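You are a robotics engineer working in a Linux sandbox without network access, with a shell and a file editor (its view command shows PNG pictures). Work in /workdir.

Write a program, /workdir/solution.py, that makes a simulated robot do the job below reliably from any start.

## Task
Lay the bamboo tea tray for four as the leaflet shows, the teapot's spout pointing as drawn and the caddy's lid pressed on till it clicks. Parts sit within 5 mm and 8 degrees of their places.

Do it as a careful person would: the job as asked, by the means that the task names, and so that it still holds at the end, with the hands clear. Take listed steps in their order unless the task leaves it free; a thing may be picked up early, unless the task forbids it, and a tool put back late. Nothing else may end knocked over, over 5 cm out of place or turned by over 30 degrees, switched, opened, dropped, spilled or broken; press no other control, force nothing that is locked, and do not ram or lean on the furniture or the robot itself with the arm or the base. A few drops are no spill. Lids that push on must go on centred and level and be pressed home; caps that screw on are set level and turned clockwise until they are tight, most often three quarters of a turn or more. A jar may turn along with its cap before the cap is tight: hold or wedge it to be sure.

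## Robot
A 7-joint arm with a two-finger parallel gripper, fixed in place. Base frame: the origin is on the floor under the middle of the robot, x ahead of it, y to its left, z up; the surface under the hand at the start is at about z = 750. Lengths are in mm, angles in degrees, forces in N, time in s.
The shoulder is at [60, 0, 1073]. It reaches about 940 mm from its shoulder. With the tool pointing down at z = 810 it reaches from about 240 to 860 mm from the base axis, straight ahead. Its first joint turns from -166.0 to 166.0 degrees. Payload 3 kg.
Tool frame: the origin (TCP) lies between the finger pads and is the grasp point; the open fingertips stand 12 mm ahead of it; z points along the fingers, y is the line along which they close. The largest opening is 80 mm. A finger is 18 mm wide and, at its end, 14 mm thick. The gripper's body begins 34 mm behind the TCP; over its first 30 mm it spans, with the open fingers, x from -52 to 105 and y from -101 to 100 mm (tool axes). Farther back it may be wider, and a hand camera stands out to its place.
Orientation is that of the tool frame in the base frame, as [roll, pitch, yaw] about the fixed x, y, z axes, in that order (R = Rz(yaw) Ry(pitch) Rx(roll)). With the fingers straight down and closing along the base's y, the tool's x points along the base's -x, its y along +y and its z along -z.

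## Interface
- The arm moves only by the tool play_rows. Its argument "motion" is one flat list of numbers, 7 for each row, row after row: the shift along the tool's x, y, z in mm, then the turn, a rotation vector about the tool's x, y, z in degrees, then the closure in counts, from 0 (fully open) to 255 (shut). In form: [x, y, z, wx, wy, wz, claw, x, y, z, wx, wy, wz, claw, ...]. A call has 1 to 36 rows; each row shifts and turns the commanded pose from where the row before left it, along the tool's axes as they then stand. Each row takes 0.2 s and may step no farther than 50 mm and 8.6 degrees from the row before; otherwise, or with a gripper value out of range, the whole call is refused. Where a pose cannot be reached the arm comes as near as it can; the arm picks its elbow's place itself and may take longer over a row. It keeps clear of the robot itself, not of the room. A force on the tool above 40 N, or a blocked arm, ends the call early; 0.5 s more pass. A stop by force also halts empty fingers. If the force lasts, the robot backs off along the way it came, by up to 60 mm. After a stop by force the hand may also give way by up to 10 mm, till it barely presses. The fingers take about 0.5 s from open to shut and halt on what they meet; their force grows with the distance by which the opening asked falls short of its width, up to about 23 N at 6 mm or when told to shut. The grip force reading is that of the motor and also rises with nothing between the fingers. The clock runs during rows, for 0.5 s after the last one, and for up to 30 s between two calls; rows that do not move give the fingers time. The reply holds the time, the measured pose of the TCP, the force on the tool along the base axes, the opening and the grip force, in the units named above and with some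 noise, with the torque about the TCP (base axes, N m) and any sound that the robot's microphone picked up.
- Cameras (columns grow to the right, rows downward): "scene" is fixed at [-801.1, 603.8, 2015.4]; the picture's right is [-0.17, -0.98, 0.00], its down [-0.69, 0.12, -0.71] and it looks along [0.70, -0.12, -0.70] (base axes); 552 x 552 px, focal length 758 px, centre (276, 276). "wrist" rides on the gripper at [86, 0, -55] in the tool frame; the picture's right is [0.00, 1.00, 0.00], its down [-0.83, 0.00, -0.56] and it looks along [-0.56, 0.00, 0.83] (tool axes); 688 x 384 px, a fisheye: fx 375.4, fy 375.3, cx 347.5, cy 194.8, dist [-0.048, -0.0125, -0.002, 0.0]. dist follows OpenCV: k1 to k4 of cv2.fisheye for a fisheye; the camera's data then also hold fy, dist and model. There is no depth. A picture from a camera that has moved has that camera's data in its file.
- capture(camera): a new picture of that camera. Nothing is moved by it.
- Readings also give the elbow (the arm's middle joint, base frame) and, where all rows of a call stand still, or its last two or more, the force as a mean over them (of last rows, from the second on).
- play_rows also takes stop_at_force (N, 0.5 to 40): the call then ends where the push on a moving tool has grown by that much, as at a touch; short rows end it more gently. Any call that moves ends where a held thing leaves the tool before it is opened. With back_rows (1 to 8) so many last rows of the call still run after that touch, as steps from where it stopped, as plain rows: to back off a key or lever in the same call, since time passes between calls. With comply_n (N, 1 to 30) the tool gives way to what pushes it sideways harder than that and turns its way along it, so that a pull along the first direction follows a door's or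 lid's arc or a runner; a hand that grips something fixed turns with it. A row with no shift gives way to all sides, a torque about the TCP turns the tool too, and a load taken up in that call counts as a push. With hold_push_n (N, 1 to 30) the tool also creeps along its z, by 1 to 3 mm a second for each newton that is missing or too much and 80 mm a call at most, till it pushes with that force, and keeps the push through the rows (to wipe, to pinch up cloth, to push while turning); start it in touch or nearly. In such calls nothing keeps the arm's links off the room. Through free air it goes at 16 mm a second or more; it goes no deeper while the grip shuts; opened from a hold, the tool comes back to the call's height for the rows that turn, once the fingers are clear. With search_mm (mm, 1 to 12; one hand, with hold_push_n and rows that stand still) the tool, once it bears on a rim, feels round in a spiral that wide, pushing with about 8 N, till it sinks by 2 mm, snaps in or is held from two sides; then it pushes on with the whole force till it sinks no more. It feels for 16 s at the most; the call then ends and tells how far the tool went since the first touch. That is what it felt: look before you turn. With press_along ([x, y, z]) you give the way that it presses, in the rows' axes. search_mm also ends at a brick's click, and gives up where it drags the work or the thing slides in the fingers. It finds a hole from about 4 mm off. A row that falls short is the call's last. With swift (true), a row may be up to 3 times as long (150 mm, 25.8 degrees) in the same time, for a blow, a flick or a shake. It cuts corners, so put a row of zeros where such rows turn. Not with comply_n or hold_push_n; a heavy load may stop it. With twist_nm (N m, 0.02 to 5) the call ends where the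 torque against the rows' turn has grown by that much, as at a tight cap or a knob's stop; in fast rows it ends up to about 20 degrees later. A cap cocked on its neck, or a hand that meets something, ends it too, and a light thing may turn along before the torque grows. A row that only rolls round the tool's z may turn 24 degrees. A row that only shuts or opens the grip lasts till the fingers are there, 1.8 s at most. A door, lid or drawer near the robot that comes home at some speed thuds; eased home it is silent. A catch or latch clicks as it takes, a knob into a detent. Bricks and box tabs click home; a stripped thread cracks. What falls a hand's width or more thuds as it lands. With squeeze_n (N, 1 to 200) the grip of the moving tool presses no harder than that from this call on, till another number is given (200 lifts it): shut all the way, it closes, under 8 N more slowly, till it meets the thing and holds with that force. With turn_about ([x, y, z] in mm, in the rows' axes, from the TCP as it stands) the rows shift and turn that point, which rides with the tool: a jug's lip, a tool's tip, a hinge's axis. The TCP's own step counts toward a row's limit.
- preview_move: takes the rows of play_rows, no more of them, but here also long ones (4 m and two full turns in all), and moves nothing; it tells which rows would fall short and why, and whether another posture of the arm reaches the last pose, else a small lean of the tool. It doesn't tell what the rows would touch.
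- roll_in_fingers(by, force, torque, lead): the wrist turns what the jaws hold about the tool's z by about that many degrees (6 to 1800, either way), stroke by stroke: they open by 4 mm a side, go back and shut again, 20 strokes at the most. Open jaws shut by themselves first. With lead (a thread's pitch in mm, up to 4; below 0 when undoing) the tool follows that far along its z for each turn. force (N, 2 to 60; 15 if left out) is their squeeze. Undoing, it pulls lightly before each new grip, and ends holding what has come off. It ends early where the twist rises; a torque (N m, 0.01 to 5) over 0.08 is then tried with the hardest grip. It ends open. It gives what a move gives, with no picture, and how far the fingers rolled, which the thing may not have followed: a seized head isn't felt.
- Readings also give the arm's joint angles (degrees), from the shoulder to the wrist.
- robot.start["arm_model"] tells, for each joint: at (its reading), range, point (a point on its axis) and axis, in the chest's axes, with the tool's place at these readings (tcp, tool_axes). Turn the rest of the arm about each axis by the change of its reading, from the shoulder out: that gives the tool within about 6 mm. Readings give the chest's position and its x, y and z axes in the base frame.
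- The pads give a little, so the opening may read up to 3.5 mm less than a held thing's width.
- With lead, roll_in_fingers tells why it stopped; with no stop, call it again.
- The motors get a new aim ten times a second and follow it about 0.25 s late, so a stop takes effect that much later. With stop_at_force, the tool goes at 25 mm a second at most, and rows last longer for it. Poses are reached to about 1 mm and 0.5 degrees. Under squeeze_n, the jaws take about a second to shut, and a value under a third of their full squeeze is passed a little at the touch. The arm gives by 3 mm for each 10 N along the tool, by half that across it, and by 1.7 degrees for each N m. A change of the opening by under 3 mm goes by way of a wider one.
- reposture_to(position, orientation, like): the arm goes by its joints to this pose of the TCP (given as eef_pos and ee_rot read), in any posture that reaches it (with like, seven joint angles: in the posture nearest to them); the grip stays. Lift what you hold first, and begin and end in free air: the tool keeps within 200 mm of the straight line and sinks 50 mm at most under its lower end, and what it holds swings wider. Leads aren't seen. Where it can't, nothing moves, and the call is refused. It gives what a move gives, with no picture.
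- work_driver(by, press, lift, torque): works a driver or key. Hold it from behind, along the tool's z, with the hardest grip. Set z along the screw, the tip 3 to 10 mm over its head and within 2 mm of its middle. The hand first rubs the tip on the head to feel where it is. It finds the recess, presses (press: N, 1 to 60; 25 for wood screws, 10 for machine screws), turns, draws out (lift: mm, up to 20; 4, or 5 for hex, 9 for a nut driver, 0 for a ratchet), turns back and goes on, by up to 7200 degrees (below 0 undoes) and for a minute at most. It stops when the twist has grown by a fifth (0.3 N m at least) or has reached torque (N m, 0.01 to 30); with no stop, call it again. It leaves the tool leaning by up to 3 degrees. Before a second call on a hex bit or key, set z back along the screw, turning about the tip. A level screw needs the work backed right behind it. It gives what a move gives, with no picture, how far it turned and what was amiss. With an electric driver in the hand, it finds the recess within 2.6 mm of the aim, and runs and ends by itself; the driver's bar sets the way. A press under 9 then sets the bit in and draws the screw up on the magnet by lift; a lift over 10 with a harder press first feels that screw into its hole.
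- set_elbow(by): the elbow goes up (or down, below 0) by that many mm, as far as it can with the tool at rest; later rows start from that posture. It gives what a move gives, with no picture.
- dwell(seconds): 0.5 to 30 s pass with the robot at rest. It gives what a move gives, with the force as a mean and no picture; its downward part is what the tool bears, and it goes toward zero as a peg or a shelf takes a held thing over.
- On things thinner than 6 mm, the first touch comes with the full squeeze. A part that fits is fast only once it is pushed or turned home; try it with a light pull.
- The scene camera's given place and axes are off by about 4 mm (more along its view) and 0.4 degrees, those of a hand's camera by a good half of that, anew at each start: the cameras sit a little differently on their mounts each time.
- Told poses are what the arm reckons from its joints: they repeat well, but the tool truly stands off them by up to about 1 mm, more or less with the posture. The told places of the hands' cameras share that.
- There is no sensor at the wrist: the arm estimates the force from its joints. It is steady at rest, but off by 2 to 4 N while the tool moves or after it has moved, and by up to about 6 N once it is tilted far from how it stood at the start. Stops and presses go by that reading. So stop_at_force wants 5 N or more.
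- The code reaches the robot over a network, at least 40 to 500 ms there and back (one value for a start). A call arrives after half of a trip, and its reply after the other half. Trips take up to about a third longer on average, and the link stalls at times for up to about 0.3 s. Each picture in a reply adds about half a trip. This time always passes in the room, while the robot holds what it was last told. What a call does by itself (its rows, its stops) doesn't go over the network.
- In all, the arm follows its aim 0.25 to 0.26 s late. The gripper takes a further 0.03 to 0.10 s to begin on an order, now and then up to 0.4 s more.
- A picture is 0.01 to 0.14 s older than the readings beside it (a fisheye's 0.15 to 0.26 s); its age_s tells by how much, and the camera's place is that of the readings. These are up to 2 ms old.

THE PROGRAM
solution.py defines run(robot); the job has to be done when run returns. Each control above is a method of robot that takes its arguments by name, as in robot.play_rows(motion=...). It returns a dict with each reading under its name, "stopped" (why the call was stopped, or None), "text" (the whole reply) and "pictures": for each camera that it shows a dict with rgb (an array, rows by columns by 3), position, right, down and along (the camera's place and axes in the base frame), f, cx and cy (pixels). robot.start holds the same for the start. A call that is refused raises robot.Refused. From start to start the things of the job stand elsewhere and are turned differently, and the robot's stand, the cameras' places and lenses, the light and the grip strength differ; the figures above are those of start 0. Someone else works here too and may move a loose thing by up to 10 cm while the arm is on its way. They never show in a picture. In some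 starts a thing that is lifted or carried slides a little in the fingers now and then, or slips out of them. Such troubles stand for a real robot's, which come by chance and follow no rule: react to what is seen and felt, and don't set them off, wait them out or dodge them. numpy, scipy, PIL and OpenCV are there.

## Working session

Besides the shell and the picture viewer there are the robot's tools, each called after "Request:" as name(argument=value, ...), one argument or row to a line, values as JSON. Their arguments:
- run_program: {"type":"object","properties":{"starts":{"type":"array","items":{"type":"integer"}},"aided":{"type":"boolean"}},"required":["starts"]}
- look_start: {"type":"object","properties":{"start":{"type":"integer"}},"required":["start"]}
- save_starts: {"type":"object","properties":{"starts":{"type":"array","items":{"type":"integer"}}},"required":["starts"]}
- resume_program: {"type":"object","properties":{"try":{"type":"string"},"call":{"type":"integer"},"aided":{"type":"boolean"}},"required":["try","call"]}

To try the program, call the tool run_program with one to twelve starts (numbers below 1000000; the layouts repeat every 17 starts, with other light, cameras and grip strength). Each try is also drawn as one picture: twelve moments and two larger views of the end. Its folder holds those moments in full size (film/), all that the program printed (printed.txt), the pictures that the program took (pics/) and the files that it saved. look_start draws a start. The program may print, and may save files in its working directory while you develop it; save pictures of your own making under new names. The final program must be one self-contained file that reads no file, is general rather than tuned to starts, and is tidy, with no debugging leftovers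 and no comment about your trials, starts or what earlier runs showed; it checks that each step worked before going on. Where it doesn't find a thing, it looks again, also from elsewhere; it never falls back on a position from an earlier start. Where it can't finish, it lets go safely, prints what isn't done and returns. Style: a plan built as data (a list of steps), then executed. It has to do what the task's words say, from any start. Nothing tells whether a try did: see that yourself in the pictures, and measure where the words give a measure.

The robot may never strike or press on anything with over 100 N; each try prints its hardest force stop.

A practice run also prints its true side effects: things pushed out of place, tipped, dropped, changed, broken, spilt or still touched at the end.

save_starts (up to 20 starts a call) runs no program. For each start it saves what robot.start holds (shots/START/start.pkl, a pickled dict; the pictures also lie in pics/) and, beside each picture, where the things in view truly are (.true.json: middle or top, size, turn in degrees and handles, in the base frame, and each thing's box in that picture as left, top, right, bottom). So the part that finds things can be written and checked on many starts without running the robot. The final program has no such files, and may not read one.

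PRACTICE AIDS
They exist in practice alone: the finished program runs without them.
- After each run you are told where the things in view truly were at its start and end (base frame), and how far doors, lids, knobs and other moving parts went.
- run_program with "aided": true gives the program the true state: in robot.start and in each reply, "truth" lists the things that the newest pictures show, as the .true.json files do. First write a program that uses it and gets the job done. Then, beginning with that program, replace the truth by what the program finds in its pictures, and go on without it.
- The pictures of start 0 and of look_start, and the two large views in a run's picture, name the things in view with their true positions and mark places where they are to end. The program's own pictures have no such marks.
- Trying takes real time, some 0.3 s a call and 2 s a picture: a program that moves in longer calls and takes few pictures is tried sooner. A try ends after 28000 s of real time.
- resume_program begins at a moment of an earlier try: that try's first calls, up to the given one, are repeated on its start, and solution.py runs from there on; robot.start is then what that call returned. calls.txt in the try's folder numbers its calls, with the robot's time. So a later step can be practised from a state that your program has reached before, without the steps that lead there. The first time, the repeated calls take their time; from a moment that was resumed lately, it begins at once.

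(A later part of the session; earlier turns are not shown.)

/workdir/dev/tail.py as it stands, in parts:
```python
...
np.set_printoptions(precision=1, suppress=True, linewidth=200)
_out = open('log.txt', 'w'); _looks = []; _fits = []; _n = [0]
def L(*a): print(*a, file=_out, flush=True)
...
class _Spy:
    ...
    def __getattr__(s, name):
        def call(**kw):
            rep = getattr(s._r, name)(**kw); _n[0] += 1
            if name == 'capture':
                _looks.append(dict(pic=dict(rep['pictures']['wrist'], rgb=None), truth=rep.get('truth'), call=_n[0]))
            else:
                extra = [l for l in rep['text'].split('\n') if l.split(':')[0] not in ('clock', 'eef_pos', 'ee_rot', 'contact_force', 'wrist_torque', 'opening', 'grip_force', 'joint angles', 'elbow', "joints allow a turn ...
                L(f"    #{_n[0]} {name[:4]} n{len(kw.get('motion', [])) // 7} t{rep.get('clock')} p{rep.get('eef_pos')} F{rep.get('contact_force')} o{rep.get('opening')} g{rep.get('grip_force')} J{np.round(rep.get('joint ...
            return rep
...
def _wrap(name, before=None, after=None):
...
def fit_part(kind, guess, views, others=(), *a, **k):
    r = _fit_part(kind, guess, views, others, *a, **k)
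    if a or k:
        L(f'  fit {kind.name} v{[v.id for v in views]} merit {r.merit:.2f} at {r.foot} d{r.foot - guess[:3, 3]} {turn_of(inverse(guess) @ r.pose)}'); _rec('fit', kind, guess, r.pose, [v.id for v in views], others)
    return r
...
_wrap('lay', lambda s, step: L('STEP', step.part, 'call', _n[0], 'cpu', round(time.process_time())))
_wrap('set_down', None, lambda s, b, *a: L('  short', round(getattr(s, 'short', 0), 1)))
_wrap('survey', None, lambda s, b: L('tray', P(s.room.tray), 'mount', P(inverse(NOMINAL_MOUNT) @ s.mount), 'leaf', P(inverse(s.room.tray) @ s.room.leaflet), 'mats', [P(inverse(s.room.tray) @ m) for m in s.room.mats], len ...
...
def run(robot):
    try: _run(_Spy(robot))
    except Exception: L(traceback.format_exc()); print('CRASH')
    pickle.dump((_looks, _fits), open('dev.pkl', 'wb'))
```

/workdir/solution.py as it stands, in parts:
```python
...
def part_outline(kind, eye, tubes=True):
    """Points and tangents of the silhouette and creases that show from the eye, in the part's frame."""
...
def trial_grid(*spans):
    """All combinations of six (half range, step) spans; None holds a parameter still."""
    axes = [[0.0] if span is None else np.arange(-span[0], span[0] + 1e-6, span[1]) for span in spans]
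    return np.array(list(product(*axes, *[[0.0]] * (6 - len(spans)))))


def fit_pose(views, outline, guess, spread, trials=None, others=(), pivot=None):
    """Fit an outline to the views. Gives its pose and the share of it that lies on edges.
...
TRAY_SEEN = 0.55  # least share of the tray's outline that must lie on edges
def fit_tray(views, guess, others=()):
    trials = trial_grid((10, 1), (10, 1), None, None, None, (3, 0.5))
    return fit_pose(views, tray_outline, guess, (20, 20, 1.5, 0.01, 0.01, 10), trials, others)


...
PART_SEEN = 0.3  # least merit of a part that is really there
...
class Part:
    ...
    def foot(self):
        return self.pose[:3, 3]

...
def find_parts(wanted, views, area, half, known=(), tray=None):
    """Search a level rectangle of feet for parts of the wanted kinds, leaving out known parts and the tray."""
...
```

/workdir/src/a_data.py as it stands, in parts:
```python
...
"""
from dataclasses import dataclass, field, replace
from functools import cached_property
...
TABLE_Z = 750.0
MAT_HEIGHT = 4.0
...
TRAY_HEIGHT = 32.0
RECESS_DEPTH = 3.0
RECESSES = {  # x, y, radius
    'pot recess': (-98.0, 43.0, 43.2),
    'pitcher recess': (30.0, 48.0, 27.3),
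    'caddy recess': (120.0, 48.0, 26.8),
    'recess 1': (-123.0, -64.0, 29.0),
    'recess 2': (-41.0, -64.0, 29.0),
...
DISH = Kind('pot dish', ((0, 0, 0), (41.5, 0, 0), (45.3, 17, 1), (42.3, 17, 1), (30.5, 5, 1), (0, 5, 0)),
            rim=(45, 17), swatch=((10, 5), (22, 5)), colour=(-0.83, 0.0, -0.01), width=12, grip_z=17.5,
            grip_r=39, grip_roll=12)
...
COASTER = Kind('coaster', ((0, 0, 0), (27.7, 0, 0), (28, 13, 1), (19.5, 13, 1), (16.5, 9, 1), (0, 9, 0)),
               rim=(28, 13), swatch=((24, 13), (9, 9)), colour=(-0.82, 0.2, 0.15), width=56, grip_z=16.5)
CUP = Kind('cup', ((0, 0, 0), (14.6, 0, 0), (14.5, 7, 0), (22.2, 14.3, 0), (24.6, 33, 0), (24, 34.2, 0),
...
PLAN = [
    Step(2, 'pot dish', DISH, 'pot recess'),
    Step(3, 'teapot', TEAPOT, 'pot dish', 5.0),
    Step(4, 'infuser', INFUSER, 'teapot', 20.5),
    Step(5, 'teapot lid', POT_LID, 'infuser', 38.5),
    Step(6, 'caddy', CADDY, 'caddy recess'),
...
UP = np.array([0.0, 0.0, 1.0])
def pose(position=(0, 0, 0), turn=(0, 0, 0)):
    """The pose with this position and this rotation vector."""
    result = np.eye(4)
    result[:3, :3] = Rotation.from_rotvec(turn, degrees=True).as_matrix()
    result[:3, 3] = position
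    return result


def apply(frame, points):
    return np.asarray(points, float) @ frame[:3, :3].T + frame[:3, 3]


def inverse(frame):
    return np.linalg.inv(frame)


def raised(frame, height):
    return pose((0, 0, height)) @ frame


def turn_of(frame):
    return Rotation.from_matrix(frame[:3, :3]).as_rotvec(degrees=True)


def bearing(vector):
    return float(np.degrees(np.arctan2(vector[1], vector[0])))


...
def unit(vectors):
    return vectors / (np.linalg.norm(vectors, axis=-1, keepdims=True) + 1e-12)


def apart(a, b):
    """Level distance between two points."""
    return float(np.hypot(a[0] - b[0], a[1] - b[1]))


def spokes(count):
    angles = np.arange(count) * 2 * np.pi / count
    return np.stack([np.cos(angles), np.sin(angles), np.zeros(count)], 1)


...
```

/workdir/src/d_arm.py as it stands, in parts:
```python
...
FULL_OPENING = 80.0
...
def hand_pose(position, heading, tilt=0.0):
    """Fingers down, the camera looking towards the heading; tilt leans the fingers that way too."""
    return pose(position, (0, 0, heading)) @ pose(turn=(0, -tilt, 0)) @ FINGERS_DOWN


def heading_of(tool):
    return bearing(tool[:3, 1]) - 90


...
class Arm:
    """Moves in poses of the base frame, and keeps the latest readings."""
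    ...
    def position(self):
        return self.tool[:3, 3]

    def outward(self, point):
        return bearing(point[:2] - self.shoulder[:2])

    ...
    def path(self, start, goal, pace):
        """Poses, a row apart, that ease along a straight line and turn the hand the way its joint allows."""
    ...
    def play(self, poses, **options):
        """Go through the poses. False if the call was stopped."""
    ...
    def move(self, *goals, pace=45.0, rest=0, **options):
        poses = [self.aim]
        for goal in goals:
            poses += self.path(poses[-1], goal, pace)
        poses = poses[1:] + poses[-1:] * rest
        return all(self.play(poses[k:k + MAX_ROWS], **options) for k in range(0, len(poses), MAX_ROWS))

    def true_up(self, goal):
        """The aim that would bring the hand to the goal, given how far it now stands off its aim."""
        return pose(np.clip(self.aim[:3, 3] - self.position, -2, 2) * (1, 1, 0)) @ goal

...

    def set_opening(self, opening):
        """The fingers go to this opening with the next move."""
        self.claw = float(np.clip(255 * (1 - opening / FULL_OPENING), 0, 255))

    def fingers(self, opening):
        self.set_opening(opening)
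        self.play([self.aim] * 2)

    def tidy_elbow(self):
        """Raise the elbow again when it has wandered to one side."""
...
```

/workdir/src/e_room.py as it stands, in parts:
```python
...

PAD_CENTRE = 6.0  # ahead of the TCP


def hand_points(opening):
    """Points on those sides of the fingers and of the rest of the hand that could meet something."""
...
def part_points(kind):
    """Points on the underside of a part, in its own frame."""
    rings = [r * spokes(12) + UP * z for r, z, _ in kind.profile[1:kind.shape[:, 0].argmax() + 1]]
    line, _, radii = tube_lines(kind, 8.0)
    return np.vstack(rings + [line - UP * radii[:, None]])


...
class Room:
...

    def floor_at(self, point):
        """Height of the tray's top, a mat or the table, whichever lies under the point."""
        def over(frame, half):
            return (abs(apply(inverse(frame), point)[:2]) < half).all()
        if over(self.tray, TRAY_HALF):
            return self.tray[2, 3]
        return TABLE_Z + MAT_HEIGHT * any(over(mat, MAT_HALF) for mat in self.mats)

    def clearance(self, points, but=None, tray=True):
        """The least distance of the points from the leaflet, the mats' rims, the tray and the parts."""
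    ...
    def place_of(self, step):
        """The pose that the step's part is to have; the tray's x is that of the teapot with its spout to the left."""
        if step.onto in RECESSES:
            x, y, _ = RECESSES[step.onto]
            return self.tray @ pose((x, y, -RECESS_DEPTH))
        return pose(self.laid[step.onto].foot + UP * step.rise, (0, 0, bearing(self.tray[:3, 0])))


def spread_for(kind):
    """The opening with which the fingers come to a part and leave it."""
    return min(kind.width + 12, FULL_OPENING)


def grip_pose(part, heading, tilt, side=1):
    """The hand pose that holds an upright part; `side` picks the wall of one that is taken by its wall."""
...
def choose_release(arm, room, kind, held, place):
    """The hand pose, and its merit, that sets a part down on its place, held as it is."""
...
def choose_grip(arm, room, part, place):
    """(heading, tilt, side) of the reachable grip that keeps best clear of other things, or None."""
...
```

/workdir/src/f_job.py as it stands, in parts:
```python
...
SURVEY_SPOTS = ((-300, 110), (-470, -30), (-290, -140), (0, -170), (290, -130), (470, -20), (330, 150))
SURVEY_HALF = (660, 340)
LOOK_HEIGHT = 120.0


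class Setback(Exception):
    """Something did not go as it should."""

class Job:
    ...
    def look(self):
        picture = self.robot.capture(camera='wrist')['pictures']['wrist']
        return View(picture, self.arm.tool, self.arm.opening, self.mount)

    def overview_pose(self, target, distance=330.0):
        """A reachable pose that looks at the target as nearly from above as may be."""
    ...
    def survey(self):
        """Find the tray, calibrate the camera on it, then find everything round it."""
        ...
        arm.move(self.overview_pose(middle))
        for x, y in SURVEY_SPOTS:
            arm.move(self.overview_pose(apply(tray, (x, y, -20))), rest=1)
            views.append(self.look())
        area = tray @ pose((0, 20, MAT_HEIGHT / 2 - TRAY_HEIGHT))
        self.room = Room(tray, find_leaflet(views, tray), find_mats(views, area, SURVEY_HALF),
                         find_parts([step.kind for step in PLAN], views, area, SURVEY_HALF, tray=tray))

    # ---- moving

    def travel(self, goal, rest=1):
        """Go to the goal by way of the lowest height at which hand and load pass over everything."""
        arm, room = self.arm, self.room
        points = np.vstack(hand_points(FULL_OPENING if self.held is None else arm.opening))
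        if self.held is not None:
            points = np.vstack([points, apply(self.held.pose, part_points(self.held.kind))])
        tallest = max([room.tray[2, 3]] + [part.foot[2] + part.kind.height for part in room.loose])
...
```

```bash
cd /workdir && cat > dev/g4.py <<'E'

def run(robot):
    np.set_printoptions(precision=1, suppress=True, linewidth=250)
    f=open('log.txt','w')
    arm=Arm(robot)
    print(list(robot.start.keys()),file=f)
    for at in ((378,494,900),(400,319,870)):
        h=arm.outward(np.array(at));R=pose(turn=(0,0,h))[:3,:3]
        arm.move(hand_pose(at,h),rest=1)
        e=lambda:(arm.position-arm.aim[:3,3])@R
        print('arrive',e(),file=f)
        def seq(tag,d,n,rows=1,rest=0,**k):
            o=[]
            for _ in range(n):
                P=[pose(R@np.array(d)*(j+1))@arm.aim for j in range(rows)]
                arm.play(P+P[-1:]*rest,**k);o.append(e())
            print(tag,d,rows,*np.array(o).T,file=f)
        seq('still',(0,0,0),3)
        seq('r+',(.2,0,0),6);seq('r-',(-.2,0,0),6);seq('t+',(0,.2,0),6);seq('t-',(0,-.2,0),6)
        seq('still',(0,0,0),3,5)
        seq('dn',(0,0,-1),6);seq('dn',(0,0,-1),4,3);seq('dnF',(0,0,-1),4,3,stop_at_force=6);seq('dn rest',(0,0,-1),4,3,3)
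        seq('dn t+',(0,.2,-1),5);seq('dn t-',(0,-.2,-1),5);seq('dn r+',(.2,0,-1),5);seq('dn r-',(-.2,0,-1),5)
        arm.move(hand_pose(np.add(at,(0,0,40)),h))
    print(list(arm.reply.keys()),file=f)
E
cat src/a_data.py src/b_vision.py src/d_arm.py dev/g4.py > solution.py
```

```text
(no output)
```

Request:
run_program(
  starts=[0],
  aided=true,
)

```text
start 0: the program ran to its end; ended at 141 s after 140 calls; force stops 0; side effects: none; picture: runs/007_start0/film.png
truly, at the start (base frame, mm): bamboo tea tray middle [416.0, 394.0, 766.0], turned -45.0 degrees; pot dish middle [149.0, 369.0, 758.0], turned 176.0 degrees; teapot middle [118.0, 621.0, 782.0], turned -48.0 degrees; infuser middle [23.0, 570.0, 777.0], turned -48.0 degrees; teapot lid middle [82.0, 465.0, 769.0], turned 33.0 degrees; tea pitcher middle [326.0, 727.0, 781.0], turned 149.0 degrees; tea strainer middle [221.0, 666.0, 764.0], turned -153.0 degrees; tea caddy middle [804.0, 256.0, 781.0], turned -58.0 degrees; coaster middle [272.0, 271.0, 756.0], turned 28.0 degrees; tea cup middle [730.0, 306.0, 767.0], turned -131.0 degrees; coaster middle [665.0, 71.0, 760.0], turned -130.0 degrees; tea cup middle [588.0, 229.0, 771.0], turned -45.0 degrees; coaster middle [360.0, 171.0, 756.0], turned -156.0 degrees; tea cup middle [706.0, 132.0, 771.0], turned -139.0 degrees; coaster middle [517.0, 42.0, 760.0], turned 81.0 degrees; tea cup middle [813.0, 68.0, 767.0], turned 46.0 degrees
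truly, at the end (base frame, mm): bamboo tea tray middle [416.0, 394.0, 766.0], turned -45.0 degrees; pot dish middle [149.0, 369.0, 758.0], turned 176.0 degrees; teapot middle [118.0, 621.0, 782.0], turned -48.0 degrees; infuser middle [23.0, 570.0, 777.0], turned -48.0 degrees; teapot lid middle [82.0, 465.0, 769.0], turned 33.0 degrees; tea pitcher middle [326.0, 727.0, 781.0], turned 149.0 degrees; tea strainer middle [221.0, 666.0, 764.0], turned -153.0 degrees; tea caddy middle [804.0, 256.0, 781.0], turned -58.0 degrees; coaster middle [272.0, 271.0, 756.0], turned 28.0 degrees; tea cup middle [730.0, 306.0, 767.0], turned -131.0 degrees; coaster middle [665.0, 71.0, 760.0], turned -130.0 degrees; tea cup middle [588.0, 229.0, 771.0], turned -45.0 degrees; coaster middle [360.0, 171.0, 756.0], turned -156.0 degrees; tea cup middle [706.0, 132.0, 771.0], turned -139.0 degrees; coaster middle [517.0, 42.0, 760.0], turned 81.0 degrees; tea cup middle [813.0, 68.0, 767.0], turned 46.0 degrees
```

```bash
cd /workdir && cat runs/007_start0/log.txt
```

```text
['stopped', 'text', 'clock', 'eef_pos', 'ee_rot', 'contact_force', 'wrist_torque', 'opening', 'grip_force', 'joint angles', 'elbow', 'chest position', 'chest axes', 'truth', 'pictures', 'arm_model']
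arrive [-0.1  0.1  0. ]
still (0, 0, 0) 1 [-0. -0. -0.] [0.2 0.2 0.2] [-0.1 -0.1 -0.1]
r+ (0.2, 0, 0) 1 [-0.2 -0.4  0.4  0.3 -0.  -0.2] [0.1 0.1 0.5 0.6 0.5 0.5] [-0.1 -0.1 -0.3 -0.3 -0.3 -0.3]
r- (-0.2, 0, 0) 1 [-0.   0.3  0.4  0.6  0.9  0.1] [ 0.5  0.6  0.5  0.5  0.6 -0.1] [-0.3 -0.3 -0.3 -0.3 -0.3  0. ]
t+ (0, 0.2, 0) 1 [-0.  -0.  -0.4 -0.4  0.4  0.4] [-0.2 -0.4  0.2  0.   0.2  0. ] [-0.1 -0.1 -0.1 -0.1  0.   0. ]
t- (0, -0.2, 0) 1 [0.4 0.5 0.4 0.4 0.1 0.1] [ 0.2  0.3  0.6  0.8 -0.3 -0.1] [ 0.   0.   0.   0.  -0.4 -0.4]
still (0, 0, 0) 5 [0.1 0.1 0.1] [-0.1 -0.1 -0.1] [-0.4 -0.4 -0.4]
dn (0, 0, -1) 1 [-0.   0.   0.1  0.1 -0.1  0. ] [-0.1 -0.2 -0.1 -0.2 -0.4 -0.2] [-0.3 -0.1 -0.1 -0.2 -0.2 -0.3]
dn (0, 0, -1) 3 [-0.1  0.1  0.3  0.4] [-0.4 -0.4 -0.1 -0.1] [ 0.4 -0.4  0.4  0.4]
dnF (0, 0, -1) 3 [0.3 0.2 0.3 0.2] [-0.1 -0.2 -0.3 -0.3] [-0.5  0.1  0.2 -0.6]
dn rest (0, 0, -1) 3 [0.2 0.6 0.4 0.3] [-0.1 -0.1 -0.  -0.1] [-0.1 -0.3  0.2 -0.4]
dn t+ (0, 0.2, -1) 1 [-0.2  0.   0.  -0.2  0.1] [ 0.8  0.5  0.3  0.  -0.2] [-0.4 -0.5 -0.4 -0.5 -0.4]
dn t- (0, -0.2, -1) 1 [-0.   0.   0.  -0.   0.3] [0.1 0.1 0.3 0.6 0.8] [-0.5 -0.3 -0.4 -0.5 -0.3]
dn r+ (0.2, 0, -1) 1 [ 0.4  0.  -0.1  0.8  0.4] [-0.1 -0.3 -0.2  0.2  0.2] [-0.4 -0.3 -0.4 -0.6 -0.5]
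dn r- (-0.2, 0, -1) 1 [0.7 0.3 0.5 0.8 0. ] [ 0.4  0.1  0.1 -0.1 -0.4] [-0.6  0.   0.2  0.1  0.2]
arrive [-0.1  0.1 -0.4]
still (0, 0, 0) 1 [-0.1 -0.1 -0.1] [0.2 0.2 0.2] [-0.5 -0.4 -0.4]
r+ (0.2, 0, 0) 1 [-0.3  0.1 -0.  -0.2 -0.4  0. ] [ 0.2  0.4  0.3  0.3  0.3 -0. ] [-0.4  0.   0.   0.   0.  -0.1]
r- (-0.2, 0, 0) 1 [0.2 0.4 0.6 0.8 0.2 0.3] [-0.  -0.  -0.  -0.   0.3  0.2] [ 0.  -0.1 -0.1 -0.1  0.  -0.1]
t+ (0, 0.2, 0) 1 [ 0.3  0.3  0.3 -0.2 -0.2 -0.2] [ 0.  -0.2 -0.4  0.3 -0.  -0.2] [-0.1 -0.1 -0.1 -0.1 -0.1 -0.1]
t- (0, -0.2, 0) 1 [-0.2 -0.2 -0.2 -0.2  0.3  0.3] [-0.   0.2  0.4  0.6  0.1  0.3] [-0.1 -0.1 -0.1 -0.1 -0.3 -0.3]
still (0, 0, 0) 5 [0.3 0.3 0.3] [0.3 0.3 0.3] [-0.3 -0.3 -0.3]
dn (0, 0, -1) 1 [0.3 0.6 0.6 0.3 0.7 0.3] [0.2 0.2 0.3 0.3 0.2 0.2] [-0.1 -0.3 -0.2 -0.1 -0.3 -0.2]
dn (0, 0, -1) 3 [0.4 0.6 0.6 0.7] [0.4 0.4 0.4 0.4] [0.1 0.2 0.1 0. ]
dnF (0, 0, -1) 3 [ 0.6 -0.1 -0.2  0. ] [ 0.4 -0.  -0.4  0. ] [-0.8 -0.1 -0.6  0.1]
dn rest (0, 0, -1) 3 [-0.3  0.1  0.1  0.1] [-0.  -0.1  0.   0.1] [-0.5 -0.2  0.   0.4]
dn t+ (0, 0.2, -1) 1 [0.1 0.7 0.8 0.  0.1] [-0.2  0.  -0.1  0.3  0.4] [ 0.4  0.   0.  -0.1 -0.1]
dn t- (0, -0.2, -1) 1 [ 0.3  0.3  0.2 -0.2  0.1] [0.6 0.6 0.9 0.1 0.2] [-0.2 -0.1 -0.3 -0.6 -0.8]
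dn r+ (0.2, 0, -1) 1 [-0.2 -0.1 -0.7  0.4  0.1] [0.4 0.3 0.4 0.3 0.3] [-0.6 -0.7 -0.7 -0.4 -0.3]
dn r- (-0.2, 0, -1) 1 [ 0.3  0.3  0.7  0.7 -0.4] [0.2 0.1 0.2 0.2 0.4] [-0.2 -0.3 -0.5 -0.4 -0.4]
['stopped', 'text', 'clock', 'eef_pos', 'ee_rot', 'contact_force', 'wrist_torque', 'opening', 'grip_force', 'joint angles', 'elbow', "joints allow a turn about the tool's z of", 'chest position', 'chest axes', 'truth', 'pictures']
```

```bash
cd /workdir && python3 - <<'E'
import re
s=open('src/a_data.py').read()
s=s.replace("RECESS_DEPTH = 3.0","RECESS_DEPTH = 4.0").replace("width=56, grip_z=16.5","width=56, grip_z=18").replace("width=12, grip_z=17.5","width=10, grip_z=18")
s=s.replace("from dataclasses","from collections import Counter\nfrom dataclasses")
open('src/a_data.py','w').write(s)
s=open('src/d_arm.py').read()
a=s.index("    def true_up");b=s.index("    def set_opening")
s=s[:a]+s[b:]
open('src/d_arm.py','w').write(s)
s=open('src/e_room.py').read()
s=s.replace("""    def floor_at(""","""    def missing(self):
        \"\"\"The kinds of the parts whose whereabouts are not known, one entry for each part.\"\"\"
        return list((Counter(step.kind for step in PLAN) - Counter(part.kind for part in self.parts())).elements())

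    def move_tray(self, tray):
        for part in self.laid.values():
            part.pose = tray @ inverse(self.tray) @ part.pose
        self.tray = tray

    def floor_at(""")
open('src/e_room.py','w').write(s)
s=open('src/f_job.py').read()
a=s.index("    # ---- moving")
s=s[:a]+'''    def take_stock(self, spots, centre, half):
        """Look at the spots, and bring up to date what is known of the loose parts in a rectangle round the centre."""
        room, views = self.room, []
        self.arm.set_opening(FULL_OPENING)
        for spot in spots:
            self.travel(self.overview_pose(spot))
            views.append(self.look())
        area = pose((*centre[:2], TABLE_Z + MAT_HEIGHT / 2), turn_of(room.tray))
        for part in list(room.loose):
            if (abs(apply(inverse(area), part.foot)[:2]) < half).all() and not self.refit(part, views, 5):
                room.loose.remove(part)
        room.loose += find_parts(room.missing(), views, area, np.add(half, 100), room.parts(), room.tray)

    def search_round(self, point):
        centre = np.array([*point[:2], TABLE_Z + 12])
        aside = 70 * np.cross(UP, unit(centre - self.arm.shoulder))
        self.take_stock([centre + aside, centre - aside], centre, (150, 150))

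    def search_everywhere(self):
        tray = self.room.tray
        self.take_stock([apply(tray, (x, y, -20)) for x, y in SURVEY_SPOTS], tray[:3, 3], SURVEY_HALF)

    def refit(self, part, views, span):
        """Measure a loose part anew. False if it is no longer there."""
        guess = raised(part.pose, self.room.floor_at(part.foot) - part.foot[2])
        found = fit_part(part.kind, guess, views, self.room.parts(part), span, rise=0.05)
        if found.merit > PART_SEEN:
            part.pose = found.pose
        return found.merit > PART_SEEN

    def follow_tray(self, view):
        others = self.room.parts() + ([Part(self.held.kind, view.tool @ self.held.pose)] if self.held else [])
        tray, support = fit_tray([view], self.room.tray, others)
        if support < TRAY_SEEN:
            raise Setback('the tray is not where it was')
        self.room.move_tray(tray)

    # ---- moving

    def go(self, *goals, **options):
        if not self.arm.move(*goals, **options):
            raise Setback(f"the arm was stopped on its way ({self.arm.reply['stopped']})")

    def travel(self, goal):
        """Go to the goal by way of the lowest height at which hand and load pass over everything."""
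        arm, room = self.arm, self.room
        points = np.vstack(hand_points(FULL_OPENING if self.held is None else arm.opening))
        if self.held is not None:
            points = np.vstack([points, apply(self.held.pose, part_points(self.held.kind))])
        tallest = max([room.tray[2, 3]] + [part.foot[2] + part.kind.height for part in room.loose])
        for height in np.arange(min(arm.aim[2, 3], goal[2, 3]), 1120, 10):
            start, end = (raised(tool, max(height - tool[2, 3], 0)) for tool in (arm.aim, goal))
            swept = np.vstack([apply(tool, points) for tool in [start] + arm.path(start, end, 15)])
            if swept[:, 2].min() > tallest + 10 and room.clearance(swept) > 16:
                break
        stops = [start] * bool(start[2, 3] > arm.aim[2, 3]) + [end] * bool(end[2, 3] > goal[2, 3]) + [goal]
        self.go(*stops, pace=45 if self.held is None else 35, rest=1)

    def holding(self):
        return self.held is not None and self.arm.opening > self.held.kind.width / 3

    def lower(self, goal, pace, force):
        """Go down to the goal slowly. False if something was met on the way."""
        free = self.arm.move(goal, pace=pace, stop_at_force=force)
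        if self.held is not None and not self.holding():
            raise Setback(f'the {self.held.kind.name} slipped out')
        return free

    # ---- taking a part

    def take(self, part, place):
        arm, room, kind = self.arm, self.room, part.kind
        grip = choose_grip(arm, room, part, place)
        if grip is None:
            raise Setback(f'the {kind.name} is out of reach')
        over = kind.height - kind.grip_z + 12
        arm.set_opening(FULL_OPENING)
        self.travel(grip_pose(part, *grip) @ pose((0, 0, -LOOK_HEIGHT)))
        far = self.look()
        if not self.refit(part, [far], 6):
            raise Setback(f'the {kind.name} is not where it was')
        self.go(raised(grip_pose(part, *grip), over + 22), pace=25, rest=1)
        near = self.look()
        if not (self.refit(replace(part), [near], 2) and self.refit(part, [far, near], 1)):
            raise Setback(f'the {kind.name} has just been moved')
        goal = grip_pose(part, *grip)
        arm.set_opening(spread_for(kind))
        self.go(raised(goal, over + 5), pace=8, rest=1)
        if not self.lower(goal, 3, 8):
            raise Setback(f'the fingers met something at the {kind.name}')
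        arm.fingers(0)
        if not kind.width - 6 < arm.opening < kind.width + 3:
            raise Setback(f'the fingers shut on {arm.opening:.0f} mm, not on the {kind.name}')
        self.held = Part(kind, inverse(arm.tool) @ part.pose)
        self.held.pose[1, 3] = (inverse(goal) @ part.pose)[1, 3]
        room.loose.remove(part)
        self.go(raised(arm.aim, 45 if kind.grip_r else 15), pace=5)
        if kind.grip_r:
            self.see_held(self.look())

    # ---- setting it down

    def see_held(self, view):
        """Measure how the part lies in the fingers."""
        held, kind = self.held, self.held.kind
        if not self.holding():
            raise Setback(f'the {kind.name} slipped out')
        spread = (1.5, 0.5, 1.5, 4 if kind.grip_r else 0.5, 2, 2 if kind.grip_r or kind.tubes else 0.01)
        trials = trial_grid((3, 0.5), (1, 0.5), (3, 0.5), (15, 1.5) if kind.grip_r else None, (4, 2))
        found, held.merit = fit_pose([view], lambda eye: part_outline(kind, eye), view.tool @ held.pose, spread,
                                     trials, pivot=view.tool @ pose(UP * (FINGER_TIP if kind.grip_r else PAD_CENTRE)))
        if held.merit > PART_SEEN:
            held.pose = inverse(view.tool) @ found

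    def levelled(self):
        """The held part's pose in the fingers once it stands; one that droops from its wall hinges back up."""
        held = self.held
        if not held.kind.grip_r:
            return held.pose
        roll = np.degrees(np.arcsin(held.pose[1, 2]))
        hinge = pose(UP * FINGER_TIP)
        return hinge @ pose(turn=(np.sign(roll) * held.kind.grip_roll - roll, 0, 0)) @ inverse(hinge) @ held.pose

    def release_pose(self, place):
        """The hand pose, near its present heading, that stands the held part on the place."""
        held = self.levelled()
        if not self.held.kind.tubes:
            place = pose(place[:3, 3], (0, 0, bearing((self.arm.aim @ held)[:3, 0])))
        return place @ inverse(held)

    def hover_pose(self, goal, height):
        """The pose over the goal with the held part's lowest point at this height."""
        return raised(goal, height - apply(goal @ self.held.pose, part_points(self.held.kind))[:, 2].min())

    def seat(self, place, brim):
        """Lower the held part past the brim on to its place; where it lands too high, try a little to each side."""
        arm, kind = self.arm, self.held.kind
        goal = self.release_pose(place)
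        tips = apply(goal, hand_points(spread_for(kind) - 4)[0])[:, 2].min()
        beyond = min(2.0, tips - self.room.floor_at(place[:3, 3]) - 0.5)
        self.go(self.hover_pose(goal, brim + 4), pace=5)
        if brim > place[2, 3] + 15:
            self.lower(raised(goal, 8), 2.5, 8)
        for aside in SEATING_TRIES:
            aimed = pose(aside) @ goal
            if aside.any():
                self.go(raised(aimed, self.short + 2.5), pace=2)
            self.lower(raised(aimed, -beyond), 1, 10 if kind.grip_r else 6)
            self.short = arm.position[2] - goal[2, 3]
            if self.short < SEATED:
                return True
        return False

    def let_go(self):
        """Open the fingers without leaning on anything, and draw them up clear of the part."""
        arm, kind = self.arm, self.held.kind
        arm.move(raised(arm.aim, max(arm.position[2] - arm.aim[2, 3] - 0.3, 0)))
        arm.fingers(spread_for(kind) - (0 if kind.tubes else 4))
        self.held = None
        self.go(raised(arm.aim, kind.height - kind.grip_z + 20), pace=6)

    def set_down(self, step):
        arm, room, kind = self.arm, self.room, step.kind
        place = room.place_of(step)
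        depth = RECESS_DEPTH if step.onto in RECESSES else room.laid[step.onto].kind.height - step.rise
        goal = choose_release(arm, room, kind, self.levelled(), place)[1]
        self.travel(self.hover_pose(goal, place[2, 3] + depth + 18))
        view = self.look()
        self.see_held(view)
        self.follow_tray(view)
        place = room.place_of(step)
        self.seat(raised(place, 3 * step.press), place[2, 3] + depth)
        self.let_go()
        part = room.laid[step.part] = Part(kind, place)
        if step.press:
            self.press(part)
        arm.set_opening(FULL_OPENING)
        self.go(raised(arm.aim, 25), hand_pose(part.foot + UP * (kind.height + LOOK_HEIGHT), heading_of(goal)), rest=1)
        view = self.look()
        self.follow_tray(view)
        found = fit_part(kind, part.pose, [view], room.parts(part), 6, rise=0.05)
        part.pose, part.merit = found.pose, found.merit

    def press(self, part):
        arm = self.arm
        top = hand_pose(part.foot + UP * (part.kind.height + FINGER_TIP), heading_of(arm.aim))
        self.go(raised(arm.aim, 15), raised(top, 20), pace=15)
        arm.fingers(16)
        self.go(raised(top, 8), pace=4)
        self.lower(raised(top, -2), 1, 6)
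        for k in range(8):
            arm.move(raised(arm.aim, -2), pace=1, rest=2)
            if arm.reply['contact_force'][2] > 26:
                break
        self.go(raised(top, 20), pace=6)

    def recover(self, point):
        """Free the hand after a setback, and see how things stand round the point."""
        arm = self.arm
        if self.holding():
            self.lower(raised(arm.aim, -100), 1.5, 6)
            self.let_go()
        if self.held is not None:
            point = arm.position
        self.held = None
        arm.fingers(arm.opening + 10)
        self.go(raised(arm.aim, 60), pace=10)
        self.search_round(point)

    def lay(self, step):
        room = self.room
        place = room.place_of(step)
        for _ in range(ATTEMPTS):
            parts = [part for part in room.loose if part.kind is step.kind]
            if not parts:
                self.search_everywhere()
                parts = [part for part in room.loose if part.kind is step.kind]
                if not parts:
                    return False
            part = min(parts, key=lambda part: apart(part.foot, place[:3, 3]))
            try:
                self.arm.tidy_elbow()
                self.take(part, place)
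                self.set_down(step)
                return True
            except Setback as setback:
                print(setback)
                self.recover(part.foot)


def run(robot):
    job = Job(robot)
    job.survey()
    for step in PLAN:
        if step.onto in RECESSES or step.onto in job.room.laid:
            job.lay(step)
'''
s=s.replace("LOOK_HEIGHT = 120.0\n","LOOK_HEIGHT = 120.0\nSEATED = 2.2  # a part that lands higher than this over its place stands on an edge\nSEATING_TRIES = np.vstack([np.zeros(3), 0.9 * spokes(3), -1.6 * spokes(5)])\nATTEMPTS = 4\n")
open('src/f_job.py','w').write(s)
s=open('src/e_room.py').read()
s=s.replace("PAD_CENTRE = 6.0  # ahead of the TCP","PAD_CENTRE = 6.0  # ahead of the TCP\nFINGER_TIP = 12.0")
open('src/e_room.py','w').write(s)
s=open('dev/tail.py').read()
s=s.replace("_wrap('set_down', None, lambda s, b, *a: L('  short', round(getattr(s, 'short', 0), 1)))","""_wrap('seat', lambda s, *a: _n[0], lambda s, b, *a: L('  short', round(getattr(s, 'short', 0), 1), 'calls', _n[0] - b))
_wrap('take'); _wrap('set_down')
_wrap('follow_tray', lambda s, v: s.room.tray, lambda s, b, v: (_trays.append((v.id, s.room.tray)), np.abs(b - s.room.tray).max() > 1 and L('  TRAY moved', P(inverse(b) @ s.room.tray))))
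_wrap('take_stock', None, lambda s, b, *a: L('  stock missing', [k.name for k in s.room.missing()]))""").replace("_fits = [];","_fits = []; _trays = [];").replace("pickle.dump((_looks, _fits), open('dev.pkl', 'wb'))","pickle.dump((_looks, _fits), open('dev.pkl', 'wb')); pickle.dump(_trays, open('trays.pkl', 'wb'))")
s=s.replace(""".replace('(the readings""",""".replace("the force on the tool changed by as much as was asked; the commanded pose now lies on the row's line, as far along as the tool got", 'TOUCH').replace('(the readings""")
open('dev/tail.py','w').write(s)
E
cat src/*.py dev/tail.py > solution.py; python3 -m pyflakes solution.py 2>&1 | head; python3 -c "compile(open('solution.py').read(),'s','exec')"
```

```text
python3.13: No module named pyflakes
```

Request:
run_program(
  starts=[1,6,10,13],
  aided=true,
)

```text
start 1: the program ran to its end; ended at 671 s after 319 calls; force stops 0; side effects: none; picture: runs/008_start1/film.png
truly, at the start (base frame, mm): bamboo tea tray middle [477.0, 443.0, 766.0], turned -45.0 degrees; pot dish middle [139.0, 525.0, 762.0], turned -52.0 degrees; teapot middle [167.0, 651.0, 782.0], turned -45.0 degrees; infuser middle [83.0, 758.0, 773.0], turned 111.0 degrees; teapot lid middle [232.0, 385.0, 765.0], turned -80.0 degrees; tea pitcher middle [252.0, 706.0, 785.0], turned -173.0 degrees; tea strainer middle [405.0, 752.0, 760.0], turned -54.0 degrees; tea caddy middle [790.0, 346.0, 781.0], turned -87.0 degrees; coaster middle [765.0, 46.0, 756.0], turned -145.0 degrees; tea cup middle [734.0, 255.0, 771.0], turned -132.0 degrees; coaster middle [503.0, 157.0, 760.0], turned 28.0 degrees; tea cup middle [789.0, 212.0, 771.0], turned -39.0 degrees; coaster middle [369.0, 273.0, 756.0],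 turned -65.0 degrees; tea cup middle [624.0, 28.0, 771.0], turned -49.0 degrees; coaster middle [616.0, 190.0, 760.0], turned 49.0 degrees; tea cup middle [656.0, 281.0, 771.0], turned -117.0 degrees
truly, at the end (base frame, mm): bamboo tea tray middle [477.0, 443.0, 766.0], turned -45.0 degrees; pot dish middle [436.0, 542.0, 786.0], turned -58.0 degrees; teapot middle [436.0, 541.0, 811.0], turned -44.0 degrees; infuser middle [435.0, 542.0, 827.0], turned 77.0 degrees; teapot lid middle [434.0, 541.0, 858.0], turned -95.0 degrees; tea pitcher middle [532.0, 455.0, 809.0], turned 131.0 degrees; tea strainer middle [530.0, 456.0, 842.0], turned 122.0 degrees; tea caddy middle [595.0, 393.0, 809.0], turned -91.0 degrees; coaster middle [519.0, 311.0, 784.0], turned -130.0 degrees; tea cup middle [345.0, 485.0, 804.0], turned -77.0 degrees; coaster middle [403.0, 426.0, 784.0], turned 144.0 degrees; tea cup middle [404.0, 426.0, 804.0], turned -3.0 degrees; coaster middle [345.0, 484.0, 784.0], turned -50.0 degrees; tea cup middle [461.0, 369.0, 804.0], turned -23.0 degrees; coaster middle [461.0, 369.0, 784.0], turned 35.0 degrees; tea cup middle [519.0, 311.0, 804.0], turned -91.0 degrees

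start 6: the program ran to its end; ended at 568 s after 330 calls; force stops 0; side effects: none; picture: runs/008_start6/film.png
truly, at the start (base frame, mm): bamboo tea tray middle [416.0, 394.0, 766.0], turned -45.0 degrees; pot dish middle [131.0, 474.0, 762.0], turned -45.0 degrees; teapot middle [-26.0, 666.0, 778.0], turned 171.0 degrees; infuser middle [42.0, 535.0, 777.0], turned 155.0 degrees; teapot lid middle [175.0, 378.0, 765.0], turned 84.0 degrees; tea pitcher middle [181.0, 643.0, 785.0], turned 7.0 degrees; tea strainer middle [259.0, 793.0, 760.0], turned 146.0 degrees; tea caddy middle [779.0, 59.0, 781.0], turned -133.0 degrees; coaster middle [272.0, 282.0, 756.0], turned -20.0 degrees; tea cup middle [909.0, 171.0, 767.0], turned -107.0 degrees; coaster middle [373.0, 187.0, 756.0], turned 176.0 degrees; tea cup middle [802.0, 261.0, 767.0], turned -92.0 degrees; coaster middle [584.0, -7.0, 760.0], turned -45.0 degrees; tea cup middle [660.0, 200.0, 771.0], turned 94.0 degrees; coaster middle [729.0, -8.0, 756.0], turned 54.0 degrees; tea cup middle [619.0, 282.0, 771.0], turned 69.0 degrees
truly, at the end (base frame, mm): bamboo tea tray middle [416.0, 394.0, 766.0], turned -45.0 degrees; pot dish middle [378.0, 496.0, 786.0], turned -114.0 degrees; teapot middle [380.0, 496.0, 811.0], turned -45.0 degrees; infuser middle [380.0, 498.0, 827.0], turned 120.0 degrees; teapot lid middle [379.0, 498.0, 858.0], turned 69.0 degrees; tea pitcher middle [471.0, 407.0, 809.0], turned -57.0 degrees; tea strainer middle [470.0, 407.0, 842.0], turned 111.0 degrees; tea caddy middle [535.0, 343.0, 809.0], turned -108.0 degrees; coaster middle [283.0, 435.0, 784.0], turned -5.0 degrees; tea cup middle [283.0, 434.0, 804.0], turned -150.0 degrees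; coaster middle [341.0, 378.0, 784.0], turned 161.0 degrees; tea cup middle [341.0, 379.0, 804.0], turned -46.0 degrees; coaster middle [400.0, 320.0, 784.0], turned 40.0 degrees; tea cup middle [401.0, 320.0, 804.0], turned 118.0 degrees; coaster middle [457.0, 262.0, 784.0], turned 50.0 degrees; tea cup middle [457.0, 262.0, 804.0], turned 84.0 degrees

start 10: the program ran to its end; ended at 120 s after 66 calls; force stops 0; side effects: tea pot is still touched; picture: runs/008_start10/film.png
truly, at the start (base frame, mm): bamboo tea tray middle [310.0, 429.0, 766.0], turned -45.0 degrees; pot dish middle [15.0, 529.0, 762.0], turned 135.0 degrees; teapot middle [-123.0, 729.0, 778.0], turned -2.0 degrees; infuser middle [82.0, 656.0, 777.0], turned 72.0 degrees; teapot lid middle [126.0, 351.0, 765.0], turned -75.0 degrees; tea pitcher middle [25.0, 828.0, 781.0], turned -6.0 degrees; tea strainer middle [223.0, 769.0, 760.0], turned 103.0 degrees; tea caddy middle [633.0, 243.0, 785.0], turned 60.0 degrees; coaster middle [545.0, 190.0, 760.0], turned 33.0 degrees; tea cup middle [684.0, 315.0, 767.0], turned 53.0 degrees; coaster middle [278.0, 216.0, 756.0], turned -93.0 degrees; tea cup middle [503.0, 289.0, 771.0], turned -115.0 degrees; coaster middle [415.0, 104.0, 760.0], turned 126.0 degrees; tea cup middle [464.0, 222.0, 771.0], turned 113.0 degrees; coaster middle [641.0, 33.0, 756.0], turned 94.0 degrees; tea cup middle [461.0, 499.0, 767.0], turned -31.0 degrees
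truly, at the end (base frame, mm): bamboo tea tray middle [310.0, 429.0, 766.0], turned -45.0 degrees; pot dish middle [269.0, 529.0, 789.0], turned 119.0 degrees; teapot middle [-123.0, 727.0, 794.0], turned -2.0 degrees; infuser middle [82.0, 656.0, 777.0], turned 72.0 degrees; teapot lid middle [126.0, 351.0, 765.0], turned -75.0 degrees; tea pitcher middle [25.0, 828.0, 781.0], turned -6.0 degrees; tea caddy middle [633.0, 243.0, 785.0], turned 60.0 degrees; tea cup middle [684.0, 315.0, 767.0], turned 53.0 degrees; coaster middle [278.0, 216.0, 756.0], turned -93.0 degrees; tea cup middle [503.0, 289.0, 771.0], turned -115.0 degrees; coaster middle [415.0, 104.0, 760.0], turned 126.0 degrees; tea cup middle [464.0, 222.0, 771.0], turned 113.0 degrees; coaster middle [641.0, 33.0, 756.0], turned 94.0 degrees; tea cup middle [461.0, 499.0, 767.0], turned -31.0 degrees; caddy lid middle [197.0, 648.0, 761.0], turned -45.0 degrees; cream tray middle [56.0, 627.0, 755.0], turned -45.0 degrees
CRASH

start 13: the program ran to its end; ended at 654 s after 360 calls; force stops 0; side effects: none; picture: runs/008_start13/film.png
truly, at the start (base frame, mm): bamboo tea tray middle [623.0, 134.0, 766.0], turned -90.0 degrees; pot dish middle [469.0, 419.0, 762.0], turned -72.0 degrees; teapot middle [578.0, 492.0, 782.0], turned -90.0 degrees; infuser middle [555.0, 616.0, 773.0], turned 106.0 degrees; teapot lid middle [651.0, 359.0, 769.0], turned -67.0 degrees; tea pitcher middle [698.0, 458.0, 785.0], turned 126.0 degrees; tea strainer middle [659.0, 655.0, 760.0], turned 77.0 degrees; tea caddy middle [714.0, -384.0, 781.0], turned -85.0 degrees; coaster middle [437.0, 36.0, 756.0], turned 27.0 degrees; tea cup middle [621.0, -288.0, 771.0], turned -163.0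 degrees; coaster middle [520.0, -94.0, 760.0], turned 176.0 degrees; tea cup middle [664.0, -91.0, 771.0], turned 129.0 degrees; coaster middle [431.0, -340.0, 756.0], turned -180.0 degrees; tea cup middle [621.0, -386.0, 767.0], turned -166.0 degrees; coaster middle [555.0, -202.0, 760.0], turned -13.0 degrees; tea cup middle [775.0, -47.0, 767.0], turned -88.0 degrees
truly, at the end (base frame, mm): bamboo tea tray middle [623.0, 134.0, 766.0], turned -90.0 degrees; pot dish middle [665.0, 233.0, 786.0], turned -114.0 degrees; teapot middle [666.0, 235.0, 811.0], turned -90.0 degrees; infuser middle [666.0, 238.0, 827.0], turned 76.0 degrees; teapot lid middle [666.0, 237.0, 858.0], turned -97.0 degrees; tea pitcher middle [671.0, 105.0, 809.0], turned 117.0 degrees; tea strainer middle [671.0, 104.0, 842.0], turned -143.0 degrees; tea caddy middle [672.0, 14.0, 809.0], turned -55.0 degrees; coaster middle [560.0, 256.0, 784.0], turned 47.0 degrees; tea cup middle [561.0, 257.0, 804.0], turned -106.0 degrees; coaster middle [561.0, 174.0, 784.0], turned -64.0 degrees; tea cup middle [562.0, 175.0, 804.0], turned -162.0 degrees; coaster middle [560.0, 10.0, 784.0], turned -62.0 degrees; tea cup middle [561.0, 95.0, 804.0], turned -107.0 degrees; coaster middle [561.0, 93.0, 784.0], turned -22.0 degrees; tea cup middle [560.0, 10.0, 804.0], turned -87.0 degrees
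```

```bash
cd /workdir; cat > dev/sum.py <<'E'
import sys,re
for run in sys.argv[1:]:
    print('==',run)
    step='';line=[]
    for l in open(run+'/log.txt'):
        l=l.rstrip()
        if l.startswith('STEP'): step=l[5:].split(' call')[0]
        elif l.startswith('  short'):
            a=l.split();line.append(f'{step[:3]}{step[-1]} {a[1]}/{a[3]}')
        elif l.startswith('    #'):
            t=re.sub(r'.*J\[[^]]*\] ?','',l);t=re.sub(r'mean force: \[[^]]*\]','',t);t=re.sub(r'stopped in row \d+: TOUCH','',t).strip()
            if t: print(' ',step,re.sub(r' J\[.*','',l.strip()),t[:220])
        elif l.startswith('  held'):
            v=[float(x) for x in re.findall(r'-?\d+\.\d*',l)]
            if v[0]<.45 or max(map(abs,v[1:4]))>2 or max(map(abs,v[4:7]))>3: print(' ',step,l.strip())
        elif l.startswith('  fit'):
            v=[float(x) for x in re.findall(r'-?\d+\.\d*',l)]
            if v[0]<.38 or max(map(abs,v[4:7]))>2: print(l[:110])
        elif l.startswith('  grip'):
            if float(re.search(r'gap (\S+)',l)[1])<2.5: print(' ',step,l.strip())
        elif l.startswith('tray'): print('  ',l[-45:])
        else: print(' ',step,l[:200])
    if '-q' not in sys.argv: print('  ',' '.join(line))
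E
python3 dev/sum.py runs/008_start*
```

```text
== runs/008_start1
     -21. ][ 0. -0. -0.]'] 16 (0.41, 'strainer')
  pot dish held v14 merit 0.61 foot d[-0.8  4.4  8.4] turn [-12.7  -0.2  -0.5] o8.7
  teapot held v19 merit 0.39 foot d[ 1.3 -0.1 -0.2] turn [0.1 2.  0.8] o77.0
  infuser #68 set_ n0 t151.8 p[435.9, 540.1, 959.8] F[1.9, -1.2, 0.4] o80.0 g0.1 out of reach, approached as far as the arm can: row 1
  teapot lid held v27 merit 0.50 foot d[-0.6  0.1  0.3] turn [-0.2  3.2 -0. ] o14.4
  fit caddy v[32] merit 0.14 at [594.8 391.1 778.2] d[-0.9 -1.3 -0. ] [ 0.  0. -0.]
  fit pitcher v[36] merit 0.46 at [529.  454.2 777.6] d[-2.8 -1.4  0. ] [ 0. -0.  0.]
  caddy lid   TRAY moved [-0.6 -0.8  1.3][-0.  0.  0.]
  caddy lid #158 play n5 t344.6 p[595.1, 392.0, 856.9] F[1.6, 0.8, 8.8] o16.5 g0.2 heard: snap
  green cup   TRAY moved [ 0.6  1.1 -0.4][ 0. -0.  0.]
   poth 1.6/10 teat 0.3/2 infr 1.5/3 tead 0.2/2 cady -0.3/2 pitr 1.0/2 cadd -1.3/2 strr 0.0/2 coa1 0.1/2 coa2 0.0/2 coa3 -0.7/2 coa4 -0.4/2 grep 1.2/2 whip 1.3/2 blup 0.8/2 yelp 0.8/2
== runs/008_start10
   . -40. -21.][0. 0. 0.]'] 16 (0.5, 'blue cup')
  pot dish held v14 merit 0.65 foot d[0.3 3.8 7.4] turn [-11.3  -0.5   0.2] o8.4
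  fit pot dish v[16] merit 0.49 at [269.  530.1 778.1] d[-2.2  0.6  0. ] [-0.  0.  0.]
  teapot Traceback (most recent call last):
  teapot   File "solution.py", line 1323, in run
  teapot     try: _run(_Spy(robot))
  teapot          ~~~~^^^^^^^^^^^^^
  teapot   File "solution.py", line 1266, in run
  teapot     job.lay(step)
  teapot     ~~~~~~~^^^^^^
  teapot   File "solution.py", line 1295, in g
  teapot     try: r = f(s, *a, **k)
  teapot              ~^^^^^^^^^^^^
  teapot   File "solution.py", line 1254, in lay
  teapot     self.set_down(step)
  teapot     ~~~~~~~~~~~~~^^^^^^
  teapot   File "solution.py", line 1295, in g
  teapot     try: r = f(s, *a, **k)
  teapot              ~^^^^^^^^^^^^
  teapot   File "solution.py", line 1197, in set_down
  teapot     self.travel(self.hover_pose(goal, place[2, 3] + depth + 18))
  teapot                 ~~~~~~~~~~~~~~~^^^^^^^^^^^^^^^^^^^^^^^^^^^^^^^^
  teapot   File "solution.py", line 1163, in hover_pose
  teapot     return raised(goal, height - apply(goal @ self.held.pose, part_points(self.held.kind))[:, 2].min())
  teapot                                        ~~~~~^~~~~~~~~~~~~~~~
  teapot ValueError: matmul: Input operand 0 does not have enough dimensions (has 0, gufunc core with signature (n?,k),(k,m?)->(n?,m?) requires 1)
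  teapot 
   poth 6.2/18
== runs/008_start13
   0. -40. -21.][0. 0. 0.]'] 16 (0.37, 'teapot')
  pot dish held v14 merit 0.63 foot d[-1.5 -5.1 10.2] turn [14.2 -0.6  0.8] o7.0
  teapot held v19 merit 0.34 foot d[ 2.1 -0.4 -1.4] turn [-0.1  1.5  0.2] o74.6
  fit teapot v[20] merit 0.36 at [664.9 235.8 782.9] d[-0.7  3.2 -0. ] [   0.     0.  -179.4]
  fit teapot lid v[25] merit 0.37 at [651.1 358.6 754. ] d[-0.1 -0.4 -0. ] [-0.  0.  0.]
  fit teapot lid v[28] merit 0.30 at [665.9 237.3 842.5] d[ 0.5  0.2 -0. ] [-0. -0. -0.]
  fit caddy v[32] merit 0.17 at [670.5  13.7 778.5] d[-0.4 -0.2 -0. ] [-0.  0. -0.]
  caddy lid #195 play n12 t363.9 p[668.4, 14.1, 859.1] F[1.2, 0.1, 1.8] o16.3 g0.1 heard: snap
  coaster 1   TRAY moved [-0.1  1.1 -0.6][-0.   0.  -0.3]
  fit white cup v[68] merit 0.41 at [562.2 175.2 786.8] d[2.2 1.4 0. ] [-0. -0. -0.]
   poth 3.4/18 teat 2.7/18 infr 2.5/19 tead 0.9/2 cady -0.4/2 pitr 0.1/2 cadd -1.7/2 strr 0.3/2 coa1 -0.0/2 coa2 -0.2/2 coa3 -0.3/2 coa4 -0.9/2 grep 1.3/2 whip 0.3/2 blup 0.2/2 yelp 0.7/2
== runs/008_start6
   40. -21.][0. 0. 0.]'] 16 (0.49, 'teapot lid')
  pot dish held v14 merit 0.67 foot d[-2.2 -5.8  8.8] turn [15.   0.1  1.5] o7.8
  teapot held v19 merit 0.17 foot d[0. 0. 0.] turn [-0. -0. -0.] o77.5
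  caddy   TRAY moved [-0.7 -0.8 -0.9][-0.  0.  0.]
  fit caddy v[32] merit 0.25 at [535.2 342.2 778.3] d[-0.  -0.6 -0. ] [-0.  0.  0.]
  caddy lid grip [172.5 -20.    1. ] gap 1.5 stretch 569 twist 104
  caddy lid #166 play n5 t301.1 p[534.8, 342.3, 857.3] F[-1.1, 0.4, 11.8] o15.8 g0.2 heard: snap
  green cup #259 set_ n0 t447.8 p[458.0, 262.0, 910.6] F[-1.9, 0.7, 1.4] o80.0 g0.1 out of reach, approached as far as the arm can: row 1
  white cup #277 set_ n0 t483.5 p[282.9, 435.7, 940.9] F[-2.0, 1.4, 1.5] o80.0 g0.0 out of reach, approached as far as the arm can: row 1
  fit white cup v[65, 66] merit 0.37 at [800.8 259.2 750. ] d[-0.1 -0.1 -0. ] [ 0. -0.  0.]
  blue cup #295 set_ n0 t514.0 p[342.0, 377.3, 940.8] F[-0.8, 0.9, 0.9] o80.0 g0.0 out of reach, approached as far as the arm can: row 1
  yellow cup #313 set_ n0 t542.2 p[400.9, 320.4, 941.1] F[-0.6, 1.0, 1.3] o80.0 g0.1 out of reach, approached as far as the arm can: row 1
   poth 3.3/18 teat 0.0/2 infr 1.8/3 tead 1.3/2 cady 0.9/2 pitr 0.9/2 cadd -0.7/2 strr 0.3/2 coa1 0.2/2 coa2 -0.5/2 coa3 0.3/2 coa4 -0.2/2 grep 0.5/2 whip 1.9/2 blup 1.0/2 yelp 0.1/2
```

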